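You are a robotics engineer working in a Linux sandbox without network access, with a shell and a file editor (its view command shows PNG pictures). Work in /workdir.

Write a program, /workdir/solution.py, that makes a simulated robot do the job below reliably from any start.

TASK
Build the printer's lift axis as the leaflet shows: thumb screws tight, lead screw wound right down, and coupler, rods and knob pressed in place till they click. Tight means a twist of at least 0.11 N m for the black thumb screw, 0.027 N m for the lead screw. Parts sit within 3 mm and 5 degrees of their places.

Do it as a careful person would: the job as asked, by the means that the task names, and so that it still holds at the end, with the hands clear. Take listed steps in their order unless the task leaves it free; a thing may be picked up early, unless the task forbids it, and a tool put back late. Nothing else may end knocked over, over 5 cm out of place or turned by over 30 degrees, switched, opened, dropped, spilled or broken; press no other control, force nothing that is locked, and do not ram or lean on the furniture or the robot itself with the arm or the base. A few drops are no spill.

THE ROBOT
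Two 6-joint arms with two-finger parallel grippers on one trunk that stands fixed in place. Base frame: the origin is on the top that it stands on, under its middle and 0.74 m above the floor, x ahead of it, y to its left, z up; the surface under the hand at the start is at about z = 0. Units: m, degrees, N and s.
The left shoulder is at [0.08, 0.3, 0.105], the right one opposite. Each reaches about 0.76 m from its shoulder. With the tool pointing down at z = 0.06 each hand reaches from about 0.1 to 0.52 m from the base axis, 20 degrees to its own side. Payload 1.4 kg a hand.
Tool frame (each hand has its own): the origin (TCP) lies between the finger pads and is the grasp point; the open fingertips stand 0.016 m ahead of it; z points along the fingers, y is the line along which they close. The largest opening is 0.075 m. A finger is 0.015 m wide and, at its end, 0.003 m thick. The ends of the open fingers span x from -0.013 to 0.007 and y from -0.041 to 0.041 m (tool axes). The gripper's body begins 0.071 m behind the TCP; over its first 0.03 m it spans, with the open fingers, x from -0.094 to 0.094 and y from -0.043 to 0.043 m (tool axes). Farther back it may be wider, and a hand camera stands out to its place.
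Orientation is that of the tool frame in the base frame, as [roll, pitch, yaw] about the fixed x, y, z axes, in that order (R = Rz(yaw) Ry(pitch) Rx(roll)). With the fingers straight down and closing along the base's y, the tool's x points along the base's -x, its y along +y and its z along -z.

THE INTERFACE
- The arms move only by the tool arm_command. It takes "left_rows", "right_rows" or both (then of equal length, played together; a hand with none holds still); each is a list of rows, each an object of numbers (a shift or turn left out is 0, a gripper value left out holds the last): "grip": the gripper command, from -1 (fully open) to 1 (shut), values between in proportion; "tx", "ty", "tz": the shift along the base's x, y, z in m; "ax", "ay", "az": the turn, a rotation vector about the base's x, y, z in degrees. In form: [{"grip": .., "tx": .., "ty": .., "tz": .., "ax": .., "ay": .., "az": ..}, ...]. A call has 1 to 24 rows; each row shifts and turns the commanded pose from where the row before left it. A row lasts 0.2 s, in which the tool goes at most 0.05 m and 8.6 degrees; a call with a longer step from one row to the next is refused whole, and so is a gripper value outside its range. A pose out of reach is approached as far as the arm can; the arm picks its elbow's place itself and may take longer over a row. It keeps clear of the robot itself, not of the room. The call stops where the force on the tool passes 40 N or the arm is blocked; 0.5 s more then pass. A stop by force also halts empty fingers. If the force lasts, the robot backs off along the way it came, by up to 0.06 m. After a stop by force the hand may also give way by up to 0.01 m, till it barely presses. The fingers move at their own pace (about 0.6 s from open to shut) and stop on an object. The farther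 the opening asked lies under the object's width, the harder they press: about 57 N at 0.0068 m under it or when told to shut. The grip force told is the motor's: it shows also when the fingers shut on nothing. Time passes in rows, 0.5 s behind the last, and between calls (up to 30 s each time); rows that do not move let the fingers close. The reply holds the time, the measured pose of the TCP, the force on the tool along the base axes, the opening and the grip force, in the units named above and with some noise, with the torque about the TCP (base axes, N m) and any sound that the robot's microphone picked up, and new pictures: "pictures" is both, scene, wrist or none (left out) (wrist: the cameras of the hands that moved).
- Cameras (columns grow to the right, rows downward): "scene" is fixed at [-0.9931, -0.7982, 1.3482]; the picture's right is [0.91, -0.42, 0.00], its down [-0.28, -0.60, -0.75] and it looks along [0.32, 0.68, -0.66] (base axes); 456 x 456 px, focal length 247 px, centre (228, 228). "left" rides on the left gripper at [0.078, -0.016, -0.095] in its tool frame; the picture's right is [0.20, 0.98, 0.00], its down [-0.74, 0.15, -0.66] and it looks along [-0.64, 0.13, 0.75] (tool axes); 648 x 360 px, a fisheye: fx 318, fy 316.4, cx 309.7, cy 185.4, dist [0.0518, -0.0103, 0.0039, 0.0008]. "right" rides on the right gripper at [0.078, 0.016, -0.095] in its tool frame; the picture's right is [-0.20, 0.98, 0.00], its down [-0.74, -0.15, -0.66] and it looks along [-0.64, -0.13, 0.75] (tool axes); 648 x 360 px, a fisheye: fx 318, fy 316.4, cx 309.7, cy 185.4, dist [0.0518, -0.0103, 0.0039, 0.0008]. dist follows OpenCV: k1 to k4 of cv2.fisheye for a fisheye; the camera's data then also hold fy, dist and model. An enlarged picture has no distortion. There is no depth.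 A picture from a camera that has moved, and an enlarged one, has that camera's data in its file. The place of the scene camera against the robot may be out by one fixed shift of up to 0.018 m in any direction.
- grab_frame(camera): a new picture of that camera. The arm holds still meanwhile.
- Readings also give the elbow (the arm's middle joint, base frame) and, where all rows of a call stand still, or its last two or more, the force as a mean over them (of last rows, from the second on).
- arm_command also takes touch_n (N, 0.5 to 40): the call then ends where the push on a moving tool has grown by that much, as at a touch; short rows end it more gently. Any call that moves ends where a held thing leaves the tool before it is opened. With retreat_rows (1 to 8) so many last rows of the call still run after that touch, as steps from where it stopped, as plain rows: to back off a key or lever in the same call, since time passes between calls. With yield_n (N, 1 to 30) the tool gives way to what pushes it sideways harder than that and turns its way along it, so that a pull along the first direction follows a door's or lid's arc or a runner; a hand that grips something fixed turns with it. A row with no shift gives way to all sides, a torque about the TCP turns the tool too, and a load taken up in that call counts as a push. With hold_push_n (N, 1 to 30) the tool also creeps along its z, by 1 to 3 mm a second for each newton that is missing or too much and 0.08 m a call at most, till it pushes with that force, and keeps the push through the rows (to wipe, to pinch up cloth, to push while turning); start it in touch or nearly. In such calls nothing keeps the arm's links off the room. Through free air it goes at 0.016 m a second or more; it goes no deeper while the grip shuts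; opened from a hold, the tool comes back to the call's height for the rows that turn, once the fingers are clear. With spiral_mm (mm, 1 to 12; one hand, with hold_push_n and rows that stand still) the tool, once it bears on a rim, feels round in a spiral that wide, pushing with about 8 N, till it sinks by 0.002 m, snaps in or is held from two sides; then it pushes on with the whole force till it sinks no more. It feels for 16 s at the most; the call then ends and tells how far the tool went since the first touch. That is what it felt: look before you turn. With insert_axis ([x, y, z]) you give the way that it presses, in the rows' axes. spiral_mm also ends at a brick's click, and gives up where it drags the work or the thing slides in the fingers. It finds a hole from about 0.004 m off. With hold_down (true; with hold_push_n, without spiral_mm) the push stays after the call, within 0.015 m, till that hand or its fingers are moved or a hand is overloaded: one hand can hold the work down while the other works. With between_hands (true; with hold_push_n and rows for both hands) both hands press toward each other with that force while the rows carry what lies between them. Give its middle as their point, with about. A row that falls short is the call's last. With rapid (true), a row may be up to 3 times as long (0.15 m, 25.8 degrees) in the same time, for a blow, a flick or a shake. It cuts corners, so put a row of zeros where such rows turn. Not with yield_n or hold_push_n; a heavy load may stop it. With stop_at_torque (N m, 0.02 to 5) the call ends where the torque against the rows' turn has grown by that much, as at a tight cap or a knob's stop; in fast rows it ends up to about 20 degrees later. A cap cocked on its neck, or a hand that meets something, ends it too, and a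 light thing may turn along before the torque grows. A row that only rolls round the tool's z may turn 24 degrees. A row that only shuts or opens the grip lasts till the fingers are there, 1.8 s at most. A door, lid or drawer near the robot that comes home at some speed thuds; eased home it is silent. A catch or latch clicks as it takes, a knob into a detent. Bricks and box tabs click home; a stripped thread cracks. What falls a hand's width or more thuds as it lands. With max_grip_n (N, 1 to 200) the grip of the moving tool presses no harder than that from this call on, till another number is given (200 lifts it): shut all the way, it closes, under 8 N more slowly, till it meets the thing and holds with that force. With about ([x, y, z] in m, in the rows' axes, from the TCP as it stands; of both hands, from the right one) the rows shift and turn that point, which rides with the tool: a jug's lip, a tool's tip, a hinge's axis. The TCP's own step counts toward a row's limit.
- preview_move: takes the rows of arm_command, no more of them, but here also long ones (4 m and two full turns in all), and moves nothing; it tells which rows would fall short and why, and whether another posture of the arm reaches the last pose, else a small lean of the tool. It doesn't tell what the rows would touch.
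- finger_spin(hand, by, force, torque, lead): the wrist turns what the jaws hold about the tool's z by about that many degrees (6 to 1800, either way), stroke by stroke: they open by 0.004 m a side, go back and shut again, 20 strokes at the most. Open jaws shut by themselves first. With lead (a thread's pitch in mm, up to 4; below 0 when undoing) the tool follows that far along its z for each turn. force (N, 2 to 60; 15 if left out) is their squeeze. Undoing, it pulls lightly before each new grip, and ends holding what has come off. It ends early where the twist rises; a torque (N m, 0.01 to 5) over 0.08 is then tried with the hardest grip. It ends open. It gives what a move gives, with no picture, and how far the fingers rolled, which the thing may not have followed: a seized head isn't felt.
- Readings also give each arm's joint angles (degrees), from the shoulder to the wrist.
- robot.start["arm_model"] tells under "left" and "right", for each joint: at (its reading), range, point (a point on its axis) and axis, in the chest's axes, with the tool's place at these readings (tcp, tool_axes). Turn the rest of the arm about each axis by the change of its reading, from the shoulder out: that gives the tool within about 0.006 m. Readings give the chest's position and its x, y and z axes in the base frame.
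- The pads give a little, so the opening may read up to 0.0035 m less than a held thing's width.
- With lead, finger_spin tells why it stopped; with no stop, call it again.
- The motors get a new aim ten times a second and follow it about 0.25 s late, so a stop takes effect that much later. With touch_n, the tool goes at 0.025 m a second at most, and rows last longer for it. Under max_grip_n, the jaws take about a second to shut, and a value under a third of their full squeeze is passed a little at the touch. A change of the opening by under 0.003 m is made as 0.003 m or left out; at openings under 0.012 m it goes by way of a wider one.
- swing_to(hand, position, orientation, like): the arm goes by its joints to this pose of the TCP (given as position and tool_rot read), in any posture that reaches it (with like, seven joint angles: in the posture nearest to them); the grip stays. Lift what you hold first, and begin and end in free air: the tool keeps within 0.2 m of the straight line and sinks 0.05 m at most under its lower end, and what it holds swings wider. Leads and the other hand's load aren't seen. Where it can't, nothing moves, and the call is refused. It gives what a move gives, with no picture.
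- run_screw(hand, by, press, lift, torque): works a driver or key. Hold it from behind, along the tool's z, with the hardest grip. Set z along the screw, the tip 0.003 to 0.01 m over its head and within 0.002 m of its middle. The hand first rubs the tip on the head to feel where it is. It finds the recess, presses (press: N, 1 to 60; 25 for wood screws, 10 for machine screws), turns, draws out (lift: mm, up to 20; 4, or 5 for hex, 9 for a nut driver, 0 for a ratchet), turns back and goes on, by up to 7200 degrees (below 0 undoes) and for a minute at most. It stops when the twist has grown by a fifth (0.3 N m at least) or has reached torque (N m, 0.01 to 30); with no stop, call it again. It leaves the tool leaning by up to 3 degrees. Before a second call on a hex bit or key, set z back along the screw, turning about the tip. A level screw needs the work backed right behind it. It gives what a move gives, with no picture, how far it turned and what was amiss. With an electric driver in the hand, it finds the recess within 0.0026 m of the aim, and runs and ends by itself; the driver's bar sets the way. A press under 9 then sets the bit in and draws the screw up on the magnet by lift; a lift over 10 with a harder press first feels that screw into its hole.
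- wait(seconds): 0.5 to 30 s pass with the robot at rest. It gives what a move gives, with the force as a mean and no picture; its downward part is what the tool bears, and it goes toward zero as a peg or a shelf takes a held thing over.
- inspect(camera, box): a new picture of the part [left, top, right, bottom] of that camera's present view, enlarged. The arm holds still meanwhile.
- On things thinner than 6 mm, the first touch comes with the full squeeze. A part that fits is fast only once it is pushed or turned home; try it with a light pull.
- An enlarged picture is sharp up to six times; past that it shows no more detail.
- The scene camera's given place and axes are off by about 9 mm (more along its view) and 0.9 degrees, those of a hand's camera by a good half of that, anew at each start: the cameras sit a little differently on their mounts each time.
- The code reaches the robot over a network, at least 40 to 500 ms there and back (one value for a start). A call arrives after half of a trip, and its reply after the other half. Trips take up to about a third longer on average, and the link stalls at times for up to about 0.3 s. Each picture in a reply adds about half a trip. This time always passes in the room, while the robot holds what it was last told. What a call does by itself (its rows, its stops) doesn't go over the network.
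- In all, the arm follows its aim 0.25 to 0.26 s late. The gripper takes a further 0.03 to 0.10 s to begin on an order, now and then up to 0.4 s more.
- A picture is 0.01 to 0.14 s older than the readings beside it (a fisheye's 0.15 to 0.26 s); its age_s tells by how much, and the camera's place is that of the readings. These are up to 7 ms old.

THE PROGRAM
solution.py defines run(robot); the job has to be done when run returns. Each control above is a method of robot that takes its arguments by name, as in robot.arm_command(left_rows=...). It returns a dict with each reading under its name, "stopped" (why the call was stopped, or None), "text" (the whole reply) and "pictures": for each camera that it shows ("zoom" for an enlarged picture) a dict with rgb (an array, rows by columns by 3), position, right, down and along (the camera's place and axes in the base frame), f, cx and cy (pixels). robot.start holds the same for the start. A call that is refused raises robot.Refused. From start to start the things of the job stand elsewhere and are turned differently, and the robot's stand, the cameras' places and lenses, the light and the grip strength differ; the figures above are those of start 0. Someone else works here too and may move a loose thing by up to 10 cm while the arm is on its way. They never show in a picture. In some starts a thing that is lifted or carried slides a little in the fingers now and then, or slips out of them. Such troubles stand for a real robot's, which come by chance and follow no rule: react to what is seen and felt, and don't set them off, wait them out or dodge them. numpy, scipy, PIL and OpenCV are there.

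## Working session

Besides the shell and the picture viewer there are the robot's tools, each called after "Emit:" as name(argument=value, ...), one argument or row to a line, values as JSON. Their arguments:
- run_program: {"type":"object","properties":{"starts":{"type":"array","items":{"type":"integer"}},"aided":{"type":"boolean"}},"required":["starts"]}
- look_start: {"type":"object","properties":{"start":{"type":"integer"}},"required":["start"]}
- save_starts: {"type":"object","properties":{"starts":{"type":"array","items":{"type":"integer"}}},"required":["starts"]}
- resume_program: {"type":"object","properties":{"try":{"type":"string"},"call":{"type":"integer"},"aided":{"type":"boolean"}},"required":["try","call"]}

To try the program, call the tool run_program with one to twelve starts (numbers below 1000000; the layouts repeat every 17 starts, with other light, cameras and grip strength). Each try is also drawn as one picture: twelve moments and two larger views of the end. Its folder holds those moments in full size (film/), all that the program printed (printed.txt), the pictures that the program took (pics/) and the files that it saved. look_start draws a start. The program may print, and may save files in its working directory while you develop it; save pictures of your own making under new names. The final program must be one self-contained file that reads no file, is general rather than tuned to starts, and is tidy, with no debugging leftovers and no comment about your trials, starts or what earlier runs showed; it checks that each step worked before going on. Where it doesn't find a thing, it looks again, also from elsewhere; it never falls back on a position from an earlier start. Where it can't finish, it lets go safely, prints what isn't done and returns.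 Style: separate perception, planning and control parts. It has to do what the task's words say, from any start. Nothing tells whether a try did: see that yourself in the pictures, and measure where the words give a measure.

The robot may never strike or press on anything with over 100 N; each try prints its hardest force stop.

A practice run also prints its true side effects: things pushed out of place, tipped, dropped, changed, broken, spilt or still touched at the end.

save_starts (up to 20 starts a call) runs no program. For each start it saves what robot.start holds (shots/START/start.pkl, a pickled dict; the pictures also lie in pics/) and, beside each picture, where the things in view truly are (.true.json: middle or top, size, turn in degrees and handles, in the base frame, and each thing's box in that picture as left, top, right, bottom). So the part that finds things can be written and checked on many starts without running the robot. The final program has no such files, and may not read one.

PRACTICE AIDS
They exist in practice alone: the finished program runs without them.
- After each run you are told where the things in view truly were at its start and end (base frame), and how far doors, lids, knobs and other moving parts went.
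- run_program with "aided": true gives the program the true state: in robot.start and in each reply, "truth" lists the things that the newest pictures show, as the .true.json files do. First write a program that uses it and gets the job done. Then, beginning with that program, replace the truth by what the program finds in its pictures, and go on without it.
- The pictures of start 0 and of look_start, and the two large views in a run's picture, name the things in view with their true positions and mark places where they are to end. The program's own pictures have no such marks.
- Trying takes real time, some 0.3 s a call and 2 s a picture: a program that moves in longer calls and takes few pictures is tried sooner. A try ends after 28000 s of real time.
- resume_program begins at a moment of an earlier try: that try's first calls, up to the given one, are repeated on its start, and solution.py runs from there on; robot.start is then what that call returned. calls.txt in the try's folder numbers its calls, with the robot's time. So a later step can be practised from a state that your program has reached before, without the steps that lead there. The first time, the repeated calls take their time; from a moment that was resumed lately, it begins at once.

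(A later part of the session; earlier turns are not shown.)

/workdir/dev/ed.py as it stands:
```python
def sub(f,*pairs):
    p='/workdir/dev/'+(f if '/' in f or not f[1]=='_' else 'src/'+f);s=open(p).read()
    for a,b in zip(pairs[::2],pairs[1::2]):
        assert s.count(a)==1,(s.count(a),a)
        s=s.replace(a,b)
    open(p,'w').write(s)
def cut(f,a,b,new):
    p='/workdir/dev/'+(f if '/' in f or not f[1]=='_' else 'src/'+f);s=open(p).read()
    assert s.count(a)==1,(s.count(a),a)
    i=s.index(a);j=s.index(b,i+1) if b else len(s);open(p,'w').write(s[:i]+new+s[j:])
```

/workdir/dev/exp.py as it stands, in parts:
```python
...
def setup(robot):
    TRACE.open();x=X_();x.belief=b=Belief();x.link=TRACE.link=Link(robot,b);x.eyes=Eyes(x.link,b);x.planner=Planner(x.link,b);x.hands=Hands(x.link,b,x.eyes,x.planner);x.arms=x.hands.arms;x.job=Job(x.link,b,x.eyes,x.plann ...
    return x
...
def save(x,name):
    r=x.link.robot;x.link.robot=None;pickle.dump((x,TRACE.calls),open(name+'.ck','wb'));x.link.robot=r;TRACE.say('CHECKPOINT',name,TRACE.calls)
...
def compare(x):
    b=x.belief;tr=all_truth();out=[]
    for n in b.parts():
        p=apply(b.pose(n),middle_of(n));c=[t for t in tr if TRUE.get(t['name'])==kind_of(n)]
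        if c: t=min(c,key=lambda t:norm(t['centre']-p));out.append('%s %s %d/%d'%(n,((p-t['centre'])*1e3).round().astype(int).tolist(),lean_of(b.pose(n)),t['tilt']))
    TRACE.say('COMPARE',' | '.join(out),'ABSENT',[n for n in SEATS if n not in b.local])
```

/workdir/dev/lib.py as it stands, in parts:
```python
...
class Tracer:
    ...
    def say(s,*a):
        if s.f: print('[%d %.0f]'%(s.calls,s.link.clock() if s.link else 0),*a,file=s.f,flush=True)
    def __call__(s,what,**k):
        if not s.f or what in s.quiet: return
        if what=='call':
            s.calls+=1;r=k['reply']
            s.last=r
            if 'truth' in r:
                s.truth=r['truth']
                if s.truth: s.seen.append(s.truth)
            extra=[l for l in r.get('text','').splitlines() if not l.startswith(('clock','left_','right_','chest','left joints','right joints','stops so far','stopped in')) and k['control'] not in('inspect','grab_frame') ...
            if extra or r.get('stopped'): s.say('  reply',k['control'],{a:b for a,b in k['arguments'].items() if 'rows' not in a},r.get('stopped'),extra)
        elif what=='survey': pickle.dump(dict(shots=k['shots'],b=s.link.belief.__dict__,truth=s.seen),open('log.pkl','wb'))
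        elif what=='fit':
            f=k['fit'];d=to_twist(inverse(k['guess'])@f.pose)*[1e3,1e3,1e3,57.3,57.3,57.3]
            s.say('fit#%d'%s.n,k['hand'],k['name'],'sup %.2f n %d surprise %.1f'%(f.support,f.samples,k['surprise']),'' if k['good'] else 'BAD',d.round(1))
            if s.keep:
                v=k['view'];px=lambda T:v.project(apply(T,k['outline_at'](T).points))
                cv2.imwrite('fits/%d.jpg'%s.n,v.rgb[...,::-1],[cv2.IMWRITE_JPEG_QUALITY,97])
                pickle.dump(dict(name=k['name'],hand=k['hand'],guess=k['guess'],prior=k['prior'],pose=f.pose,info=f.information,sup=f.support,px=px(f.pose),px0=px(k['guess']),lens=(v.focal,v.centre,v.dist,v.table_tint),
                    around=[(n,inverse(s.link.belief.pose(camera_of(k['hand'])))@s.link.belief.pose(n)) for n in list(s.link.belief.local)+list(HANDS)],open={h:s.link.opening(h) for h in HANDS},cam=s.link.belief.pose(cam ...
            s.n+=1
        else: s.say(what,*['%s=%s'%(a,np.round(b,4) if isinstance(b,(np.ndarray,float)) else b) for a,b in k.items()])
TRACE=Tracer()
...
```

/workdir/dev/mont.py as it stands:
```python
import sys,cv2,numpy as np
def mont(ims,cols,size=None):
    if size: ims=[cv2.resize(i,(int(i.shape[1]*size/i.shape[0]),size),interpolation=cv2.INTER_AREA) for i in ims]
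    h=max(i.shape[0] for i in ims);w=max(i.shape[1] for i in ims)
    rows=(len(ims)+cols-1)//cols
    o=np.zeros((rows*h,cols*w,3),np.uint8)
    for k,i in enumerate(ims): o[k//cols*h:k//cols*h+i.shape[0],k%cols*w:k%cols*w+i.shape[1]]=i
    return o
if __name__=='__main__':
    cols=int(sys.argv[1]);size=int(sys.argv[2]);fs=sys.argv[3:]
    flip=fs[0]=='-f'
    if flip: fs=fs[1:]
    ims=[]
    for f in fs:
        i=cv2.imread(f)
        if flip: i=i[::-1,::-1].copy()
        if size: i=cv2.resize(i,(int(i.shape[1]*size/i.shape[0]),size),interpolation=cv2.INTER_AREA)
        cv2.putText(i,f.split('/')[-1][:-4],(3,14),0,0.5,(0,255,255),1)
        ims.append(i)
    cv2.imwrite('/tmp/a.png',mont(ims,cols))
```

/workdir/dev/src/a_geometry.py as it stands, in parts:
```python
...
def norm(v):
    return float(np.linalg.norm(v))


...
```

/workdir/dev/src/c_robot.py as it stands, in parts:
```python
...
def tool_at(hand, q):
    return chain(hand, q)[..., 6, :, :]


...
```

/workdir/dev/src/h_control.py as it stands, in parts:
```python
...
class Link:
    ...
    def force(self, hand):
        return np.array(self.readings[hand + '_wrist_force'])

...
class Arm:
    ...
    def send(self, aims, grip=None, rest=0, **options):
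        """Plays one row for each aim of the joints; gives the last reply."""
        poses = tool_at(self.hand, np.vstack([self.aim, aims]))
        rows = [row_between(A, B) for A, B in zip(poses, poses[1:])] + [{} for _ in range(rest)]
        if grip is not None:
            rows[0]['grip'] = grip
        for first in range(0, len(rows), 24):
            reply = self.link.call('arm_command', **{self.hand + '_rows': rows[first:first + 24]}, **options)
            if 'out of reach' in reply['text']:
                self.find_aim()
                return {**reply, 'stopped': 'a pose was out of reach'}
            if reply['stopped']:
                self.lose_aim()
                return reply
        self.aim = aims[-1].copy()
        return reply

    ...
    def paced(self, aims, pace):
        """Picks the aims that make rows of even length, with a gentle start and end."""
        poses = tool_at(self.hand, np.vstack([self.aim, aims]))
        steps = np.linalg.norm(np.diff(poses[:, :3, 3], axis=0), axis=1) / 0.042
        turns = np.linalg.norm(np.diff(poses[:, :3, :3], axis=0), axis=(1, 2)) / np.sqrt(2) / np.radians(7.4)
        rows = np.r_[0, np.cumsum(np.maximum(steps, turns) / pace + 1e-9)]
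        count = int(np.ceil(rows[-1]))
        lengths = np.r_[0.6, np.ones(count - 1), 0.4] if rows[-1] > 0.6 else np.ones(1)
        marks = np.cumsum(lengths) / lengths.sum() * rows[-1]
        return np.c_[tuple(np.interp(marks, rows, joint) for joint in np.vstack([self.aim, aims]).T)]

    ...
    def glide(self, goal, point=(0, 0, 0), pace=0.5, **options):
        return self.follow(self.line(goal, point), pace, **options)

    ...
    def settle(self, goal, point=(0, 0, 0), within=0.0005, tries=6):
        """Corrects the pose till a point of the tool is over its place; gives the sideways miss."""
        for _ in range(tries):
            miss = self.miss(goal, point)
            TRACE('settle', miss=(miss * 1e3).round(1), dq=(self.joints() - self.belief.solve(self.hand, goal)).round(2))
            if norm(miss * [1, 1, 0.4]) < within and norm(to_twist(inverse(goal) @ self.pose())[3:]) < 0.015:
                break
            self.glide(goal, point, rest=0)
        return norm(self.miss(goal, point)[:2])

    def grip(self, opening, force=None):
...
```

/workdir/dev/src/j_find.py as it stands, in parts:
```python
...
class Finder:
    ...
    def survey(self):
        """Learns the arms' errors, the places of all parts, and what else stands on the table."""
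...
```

```bash
cd /workdir; wc -l runs/026_start3/calls.txt runs/027_start3/calls.txt; sed -n '1,2p;210,215p;564,569p' runs/026_start3/calls.txt | cut -c1-150; echo; sed -n '210,215p;300p;400p;500p;564,572p' runs/027_start3/calls.txt | cut -c1-150;  sed -n '300p;400p;500p' runs/026_start3/calls.txt | cut -c1-150; head -12 runs/027_start3/log.txt | cut -c1-200
```

```text
  630 runs/026_start3/calls.txt
  570 runs/027_start3/calls.txt
 1200 total
1 1.2 s arm_command
2 2.8 s arm_command
210 312.8 s arm_command
211 312.9 s inspect
212 313.1 s inspect
213 323.9 s arm_command
214 325.6 s arm_command
215 326.6 s arm_command
564 989.7 s arm_command
565 993.1 s arm_command
566 994.7 s arm_command
567 996.4 s arm_command
568 997.2 s arm_command
569 997.3 s inspect

210 312.8 s arm_command
211 312.9 s inspect
212 313.1 s inspect
213 323.9 s arm_command
214 325.6 s arm_command
215 326.6 s arm_command
300 465.7 s arm_command
400 666.5 s arm_command
500 865.1 s inspect
564 955.7 s arm_command
565 956.7 s arm_command
566 958.3 s arm_command
567 960.0 s arm_command
568 960.8 s arm_command
569 960.9 s inspect
570 961.1 s inspect
300 469.1 s arm_command
400 691.0 s arm_command
500 901.4 s inspect
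[566 995] move name=coupler hand=left cost=6.3772 tilt=44.0 pinch=[0.0014 0.     0.0164] relay=False
[569 961] fit#0 left coupler sup 0.04 n 160 surprise 1.3 BAD [ 0.5  0.8 -0.9 -0.  -0.1 -0.1]
[570 961] hunt name=coupler merit=0.0485 change=[ 0.1  7.  -4.   6.6 -0.1  0.1]
[570 961] fit#1 left coupler sup 0.05 n 160 surprise 0.8 BAD [ 0.   2.7 -0.2  0.3 -0.  -0. ]
[570 961] hunt name=coupler merit=0.0485 change=[-0.2  7.7 -5.3  6.9  0.1 -0.1]
[570 961] fit#2 left coupler sup 0.05 n 160 surprise 0.7 BAD [ 0.   2.3 -0.   0.5  0.  -0. ]
[570 961] hunt name=coupler merit=0.0416 change=[ 0.3  2.4 -2.5 -0.3 -0.1 -0. ]
[570 961] fit#3 left coupler sup 0.04 n 160 surprise 0.6 BAD [ 0.1  2.  -0.2 -0.1 -0.  -0. ]
[570 961] MISSING the coupler is not where it was
[570 961] CRASH Traceback (most recent call last):
  File "/workdir/dev/exp.py", line 88, in steps
    h=x.belief.parent[n] if x.belief.parent[n] in HANDS else x.job.fetch(n);break
```

```bash
cd /workdir/dev; cat > /tmp/e.py <<'E'
import sys;sys.path.insert(0,'/workdir/dev')
from ed import *
sub('h_control.py','''        poses = tool_at(self.hand, np.vstack([self.aim, aims]))
        steps =''','''        aims = np.vstack([np.linspace(self.aim, aims[0], 12), aims[1:]])
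        poses = tool_at(self.hand, aims)
        steps =''',"for joint in np.vstack([self.aim, aims]).T)]","for joint in aims.T)]")
sub('lib.py',"""        elif what=='survey':""","""        elif what=='settle':
            s.settles=getattr(s,'settles',[])+[k]
        elif what=='settled':
            if len(s.settles)>=5 and norm(s.settles[-1]['miss'])>1.0: s.say('SETTLE',[u['miss'].tolist() for u in s.settles],'dq',s.settles[-1]['dq'],'q',k['q'].round(),'F',k['F'])
            s.settles=[]
        elif what=='survey':""")
sub('h_control.py',"""            self.glide(goal, point, rest=0)
""","""            self.glide(goal, point, rest=0)
        TRACE('settled', q=self.belief.reading[self.hand], F=self.link.force(self.hand))
""")
E
python3 /tmp/e.py
cat > /workdir/solution.py <<'E'
import sys; sys.path.insert(0,'/workdir/dev')
from exp import *
@guarded
def run(robot):
    x=setup(robot);TRACE.seen.append(robot.start['truth'])
    x.job.finder.survey();compare(x);save(x,'survey')
    steps(x,[n for n in SEATS if 'screw ' not in n][:11])
E
(for i in $(seq 40); do sleep 15; ps -eo rss,pcpu,cputimes,cmd | grep -i python | grep -v grep | awk '{printf "%dM/%s/%ds ",$1/1000,$2,$3}'; echo; done > /tmp/ps.txt &)
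```

```text
(no output)
```

Emit:
run_program(
  starts=[5,6,12,16,3],
  aided=true,
)

```text
start 5: the program ran to its end; ended at 587 s after 418 calls; force stops 0; side effects: la rod1 is still touched; picture: runs/028_start5/film.png
truly, at the start (base frame, m): axis foot middle [0.305, -0.155, 0.023], turned -96.0 degrees; lift motor middle [0.092, 0.104, 0.03], turned -2.0 degrees; stop sleeve middle [0.313, 0.144, 0.03], turned -166.0 degrees; brass bushing middle [0.358, 0.012, 0.012], turned 89.0 degrees; stop sleeve middle [0.184, -0.199, 0.03], turned -163.0 degrees; brass bushing middle [0.44, 0.045, 0.012], turned -135.0 degrees; lift carriage middle [0.221, -0.311, 0.01], turned -22.0 degrees; top block middle [0.343, -0.425, 0.009], turned 104.0 degrees; black thumb screw middle [0.461, -0.387, 0.009], turned -100.0 degrees; guide rod middle [0.412, -0.236, 0.09], turned 90.0 degrees; black thumb screw middle [0.413, -0.494, 0.009], turned 122.0 degrees; guide rod middle [0.412, -0.278, 0.09], turned 90.0 degrees; shaft coupler middle [0.448, -0.062, 0.01], turned -113.0 degrees; lead screw middle [0.412, -0.32, 0.073], turned 90.0 degrees; jog knob middle [0.288, 0.017, 0.009], turned -113.0 degrees; filament drive wheel middle [0.38, 0.272, 0.009], turned 90.0 degrees
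truly, at the end (base frame, m): axis foot middle [0.305, -0.155, 0.023], turned -96.0 degrees; lift motor middle [0.305, -0.154, 0.038], turned -6.0 degrees; motor strap middle [0.305, -0.154, 0.05], turned -95.0 degrees; stop sleeve middle [0.313, 0.144, 0.03], turned -166.0 degrees; brass bushing middle [0.358, 0.012, 0.012], turned 89.0 degrees; stop sleeve middle [0.184, -0.199, 0.03], turned -163.0 degrees; brass bushing middle [0.44, 0.045, 0.012], turned -135.0 degrees; lift carriage middle [0.221, -0.311, 0.01], turned -22.0 degrees; top block middle [0.343, -0.425, 0.009], turned 104.0 degrees; black thumb screw middle [0.461, -0.387, 0.009], turned -100.0 degrees; guide rod middle [0.309, -0.113, 0.093], turned 84.0 degrees; black thumb screw middle [0.413, -0.494, 0.009], turned 122.0 degrees; guide rod middle [0.301, -0.196, 0.129], turned 114.0 degrees; shaft coupler middle [0.305, -0.154, 0.07], turned 159.0 degrees; lead screw middle [0.412, -0.32, 0.073], turned 90.0 degrees; jog knob middle [0.288, 0.017, 0.009], turned -113.0 degrees
, in put
    fitting.lower()
    ~~~~~~~~~~~~~^^
  File "/workdir/dev/src/i_skills.py", line 232, in lower
    self.enter(entry)
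    ~~~~~~~~~~^^^^^^^
  File "/workdir/dev/src/i_skills.py", line 227, in enter
    raise Setback(f'the {self.name} does not go in')
lib.Setback: the rod 2 does not go in

start 6: the program ran to its end; ended at 538 s after 373 calls; force stops 0; side effects: la rod0 is still touched; picture: runs/028_start6/film.png
truly, at the start (base frame, m): axis foot middle [0.184, -0.09, 0.023], turned -54.0 degrees; lift motor middle [0.296, 0.273, 0.03], turned 99.0 degrees; motor strap middle [0.245, 0.173, 0.004], turned -118.0 degrees; brass bushing middle [0.336, 0.169, 0.012], turned 111.0 degrees; stop sleeve middle [0.406, 0.104, 0.03], turned -149.0 degrees; lift carriage middle [0.279, -0.312, 0.01], turned -80.0 degrees; top block middle [0.333, -0.078, 0.009], turned 45.0 degrees; black thumb screw middle [0.517, -0.298, 0.009], turned 153.0 degrees; guide rod middle [0.412, -0.136, 0.09], turned 90.0 degrees; black thumb screw middle [0.424, -0.344, 0.009], turned 10.0 degrees; guide rod middle [0.412, -0.178, 0.09], turned 90.0 degrees; shaft coupler middle [0.303, 0.078, 0.01], turned -147.0 degrees; lead screw middle [0.412, -0.22, 0.073], turned 90.0 degrees; jog knob middle [0.413, 0.221, 0.009], turned 113.0 degrees; filament drive wheel middle [0.38, 0.372, 0.009], turned 90.0 degrees; output bearing middle [0.317, 0.372, 0.004], turned 90.0 degrees
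truly, at the end (base frame, m): axis foot middle [0.184, -0.09, 0.023], turned -54.0 degrees; lift motor middle [0.184, -0.09, 0.038], turned -54.0 degrees; motor strap middle [0.184, -0.09, 0.05], turned -54.0 degrees; stop sleeve middle [0.168, 0.119, 0.03], turned 20.0 degrees; brass bushing middle [0.352, 0.081, 0.012], turned 112.0 degrees; stop sleeve middle [0.406, 0.104, 0.03], turned -149.0 degrees; lift carriage middle [0.279, -0.312, 0.01], turned -80.0 degrees; top block middle [0.333, -0.078, 0.009], turned 45.0 degrees; black thumb screw middle [0.591, -0.152, 0.008], turned 153.0 degrees; guide rod middle [0.16, -0.056, 0.13], turned 111.0 degrees; guide rod middle [0.412, -0.178, 0.09], turned 90.0 degrees; shaft coupler middle [0.185, -0.088, 0.068], turned 35.0 degrees; lead screw middle [0.412, -0.22, 0.073], turned 90.0 degrees; jog knob middle [0.413, 0.221, 0.009], turned 113.0 degrees; output carrier middle [0.247, 0.385, 0.018], turned -105.0 degrees; output bearing middle [0.317, 0.372, 0.004], turned 90.0 degrees
, in put
    fitting.lower()
    ~~~~~~~~~~~~~^^
  File "/workdir/dev/src/i_skills.py", line 232, in lower
    self.enter(entry)
    ~~~~~~~~~~^^^^^^^
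  File "/workdir/dev/src/i_skills.py", line 227, in enter
    raise Setback(f'the {self.name} does not go in')
lib.Setback: the rod 1 does not go in

start 12: the program ran to its end; ended at 682 s after 364 calls; force stops 0; side effects: la rod0 is still touched; picture: runs/028_start12/film.png
truly, at the start (base frame, m): axis foot middle [0.292, -0.062, 0.023], turned -71.0 degrees; lift motor middle [0.427, -0.01, 0.03], turned 23.0 degrees; stop sleeve middle [0.334, 0.166, 0.03], turned 111.0 degrees; stop sleeve middle [0.408, 0.241, 0.03], turned 136.0 degrees; brass bushing middle [0.263, 0.207, 0.012], turned 90.0 degrees; lift carriage middle [0.249, -0.215, 0.01], turned 137.0 degrees; top block middle [0.26, -0.348, 0.009], turned 64.0 degrees; black thumb screw middle [0.453, -0.262, 0.009], turned 38.0 degrees; guide rod middle [0.412, -0.136, 0.09], turned 90.0 degrees; black thumb screw middle [0.445, -0.309, 0.009], turned 90.0 degrees; guide rod middle [0.412, -0.178, 0.09], turned 90.0 degrees; shaft coupler middle [0.312, 0.073, 0.01], turned 65.0 degrees; lead screw middle [0.412, -0.22, 0.073], turned 90.0 degrees; jog knob middle [0.319, 0.119, 0.009], turned 175.0 degrees; filament drive wheel middle [0.38, 0.372, 0.009], turned 90.0 degrees; output bearing middle [0.317, 0.372, 0.004], turned 90.0 degrees
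truly, at the end (base frame, m): axis foot middle [0.292, -0.062, 0.023], turned -71.0 degrees; lift motor middle [0.292, -0.062, 0.038], turned 19.0 degrees; motor strap middle [0.286, -0.035, 0.045], turned 18.0 degrees; stop sleeve middle [0.334, 0.166, 0.03], turned 111.0 degrees; brass bushing middle [0.187, -0.097, 0.012], turned -12.0 degrees; stop sleeve middle [0.408, 0.241, 0.03], turned 136.0 degrees; brass bushing middle [0.263, 0.207, 0.012], turned 90.0 degrees; lift carriage middle [0.249, -0.215, 0.01], turned 137.0 degrees; top block middle [0.26, -0.348, 0.009], turned 64.0 degrees; black thumb screw middle [0.453, -0.262, 0.009], turned 38.0 degrees; guide rod middle [0.279, -0.021, 0.129], turned 93.0 degrees; black thumb screw middle [0.445, -0.309, 0.009], turned 90.0 degrees; guide rod middle [0.412, -0.178, 0.09], turned 90.0 degrees; shaft coupler middle [0.292, -0.062, 0.07], turned -175.0 degrees; lead screw middle [0.412, -0.22, 0.073], turned 90.0 degrees; jog knob middle [0.319, 0.119, 0.009], turned 175.0 degrees
, in put
    fitting.lower()
    ~~~~~~~~~~~~~^^
  File "/workdir/dev/src/i_skills.py", line 232, in lower
    self.enter(entry)
    ~~~~~~~~~~^^^^^^^
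  File "/workdir/dev/src/i_skills.py", line 227, in enter
    raise Setback(f'the {self.name} does not go in')
lib.Setback: the rod 1 does not go in

start 16: the program ran to its end; ended at 460 s after 242 calls; force stops 0; side effects: none; picture: runs/028_start16/film.png
truly, at the start (base frame, m): axis foot middle [0.219, 0.089, 0.023], turned -162.0 degrees; motor strap middle [0.352, 0.25, 0.004], turned -70.0 degrees; stop sleeve middle [0.327, -0.09, 0.03], turned -162.0 degrees; brass bushing middle [0.385, 0.102, 0.012], turned -127.0 degrees; stop sleeve middle [0.301, 0.378, 0.03], turned -69.0 degrees; brass bushing middle [0.407, 0.184, 0.012], turned -72.0 degrees; lift carriage middle [0.323, -0.183, 0.01], turned -24.0 degrees; top block middle [0.205, -0.094, 0.009], turned 109.0 degrees; black thumb screw middle [0.455, -0.169, 0.009], turned -60.0 degrees; guide rod middle [0.412, -0.036, 0.09], turned 90.0 degrees; black thumb screw middle [0.446, -0.259, 0.009], turned -146.0 degrees; guide rod middle [0.412, -0.078, 0.09], turned 90.0 degrees; shaft coupler middle [0.279, 0.23, 0.01], turned 37.0 degrees; lead screw middle [0.412, -0.12, 0.073], turned 90.0 degrees; jog knob middle [0.456, 0.167, 0.009], turned -62.0 degrees; filament drive wheel middle [0.38, 0.472, 0.009], turned 90.0 degrees
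truly, at the end (base frame, m): axis foot middle [0.219, 0.089, 0.023], turned -162.0 degrees; lift motor middle [0.15, 0.344, 0.03], turned 102.0 degrees; motor strap middle [0.352, 0.25, 0.004], turned -70.0 degrees; stop sleeve middle [0.327, -0.09, 0.03], turned -162.0 degrees; brass bushing middle [0.385, 0.102, 0.012], turned -127.0 degrees; stop sleeve middle [0.301, 0.378, 0.03], turned -69.0 degrees; brass bushing middle [0.407, 0.184, 0.012], turned -72.0 degrees; lift carriage middle [0.323, -0.183, 0.01], turned -24.0 degrees; top block middle [0.205, -0.094, 0.009], turned 109.0 degrees; guide rod middle [0.412, -0.036, 0.09], turned 90.0 degrees; guide rod middle [0.412, -0.078, 0.09], turned 90.0 degrees; shaft coupler middle [0.279, 0.23, 0.01], turned 37.0 degrees; lead screw middle [0.412, -0.12, 0.073], turned 90.0 degrees; jog knob middle [0.456, 0.167, 0.009], turned -62.0 degrees; output carrier middle [0.247, 0.485, 0.018], turned -105.0 degrees; output bearing middle [0.317, 0.472, 0.004], turned 90.0 degrees
 steps
    except Missing as e: TRACE.say('MISSING',e);x.job.finder.search(n)
                                                ~~~~~~~~~~~~~~~~~~~^^^
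  File "/workdir/dev/src/j_find.py", line 176, in search
    raise Setback(f'the {name} is not to be found')
lib.Setback: the motor is not to be found

start 3: the program ran to its end; ended at 432 s after 307 calls; force stops 0; side effects: la rod0 is still touched; picture: runs/028_start3/film.png
truly, at the start (base frame, m): axis foot middle [0.283, -0.061, 0.023], turned -80.0 degrees; lift motor middle [0.391, 0.055, 0.03], turned -92.0 degrees; motor strap middle [0.255, 0.181, 0.004], turned -116.0 degrees; stop sleeve middle [0.231, -0.181, 0.03], turned -173.0 degrees; stop sleeve middle [0.191, 0.071, 0.03], turned -48.0 degrees; brass bushing middle [0.386, -0.072, 0.012], turned 156.0 degrees; lift carriage middle [0.284, -0.264, 0.01], turned -143.0 degrees; top block middle [0.067, -0.129, 0.009], turned -137.0 degrees; black thumb screw middle [0.412, -0.262, 0.026], turned 90.0 degrees; guide rod middle [0.412, -0.136, 0.09], turned 90.0 degrees; black thumb screw middle [0.406, -0.354, 0.009], turned -76.0 degrees; guide rod middle [0.412, -0.178, 0.09], turned 90.0 degrees; shaft coupler middle [0.268, 0.073, 0.01], turned 39.0 degrees; lead screw middle [0.412, -0.22, 0.073], turned 90.0 degrees; jog knob middle [0.318, 0.083, 0.009], turned 126.0 degrees; filament drive wheel middle [0.38, 0.372, 0.009], turned 90.0 degrees
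truly, at the end (base frame, m): axis foot middle [0.283, -0.061, 0.023], turned -80.0 degrees; lift motor middle [0.284, -0.06, 0.038], turned -170.0 degrees; motor strap middle [0.284, -0.06, 0.05], turned 100.0 degrees; stop sleeve middle [0.231, -0.181, 0.03], turned -173.0 degrees; brass bushing middle [0.17, -0.144, 0.012], turned 88.0 degrees; stop sleeve middle [0.191, 0.071, 0.03], turned -48.0 degrees; brass bushing middle [0.386, -0.072, 0.012], turned 156.0 degrees; lift carriage middle [0.284, -0.264, 0.01], turned -143.0 degrees; top block middle [0.067, -0.129, 0.009], turned -137.0 degrees; black thumb screw middle [0.412, -0.262, 0.026], turned 90.0 degrees; guide rod middle [0.275, -0.022, 0.129], turned 86.0 degrees; black thumb screw middle [0.406, -0.354, 0.009], turned -76.0 degrees; guide rod middle [0.412, -0.178, 0.09], turned 90.0 degrees; shaft coupler middle [0.284, -0.06, 0.07], turned 54.0 degrees; lead screw middle [0.412, -0.22, 0.073], turned 90.0 degrees; jog knob middle [0.318, 0.083, 0.009], turned 126.0 degrees
, in put
    fitting.lower()
    ~~~~~~~~~~~~~^^
  File "/workdir/dev/src/i_skills.py", line 232, in lower
    self.enter(entry)
    ~~~~~~~~~~^^^^^^^
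  File "/workdir/dev/src/i_skills.py", line 227, in enter
    raise Setback(f'the {self.name} does not go in')
lib.Setback: the rod 1 does not go in
```

```bash
cd /workdir; wc -l dev/src/*; ls runs | tail -12
```

```text
   137 dev/src/a_geometry.py
   116 dev/src/b_shapes.py
   120 dev/src/b_tparts.py
   169 dev/src/c_robot.py
   262 dev/src/d_edges.py
   160 dev/src/e_belief.py
   253 dev/src/f_eyes.py
   137 dev/src/f_map.py
   180 dev/src/g_plan.py
   283 dev/src/g_tgrasp.py
   197 dev/src/h_control.py
   344 dev/src/i_skills.py
   176 dev/src/j_find.py
    68 dev/src/j_job.py
  2602 total
024_start3
025_start1
025_start11
025_start3
025_start4
026_start3
027_start3
028_start12
028_start16
028_start3
028_start5
028_start6
```

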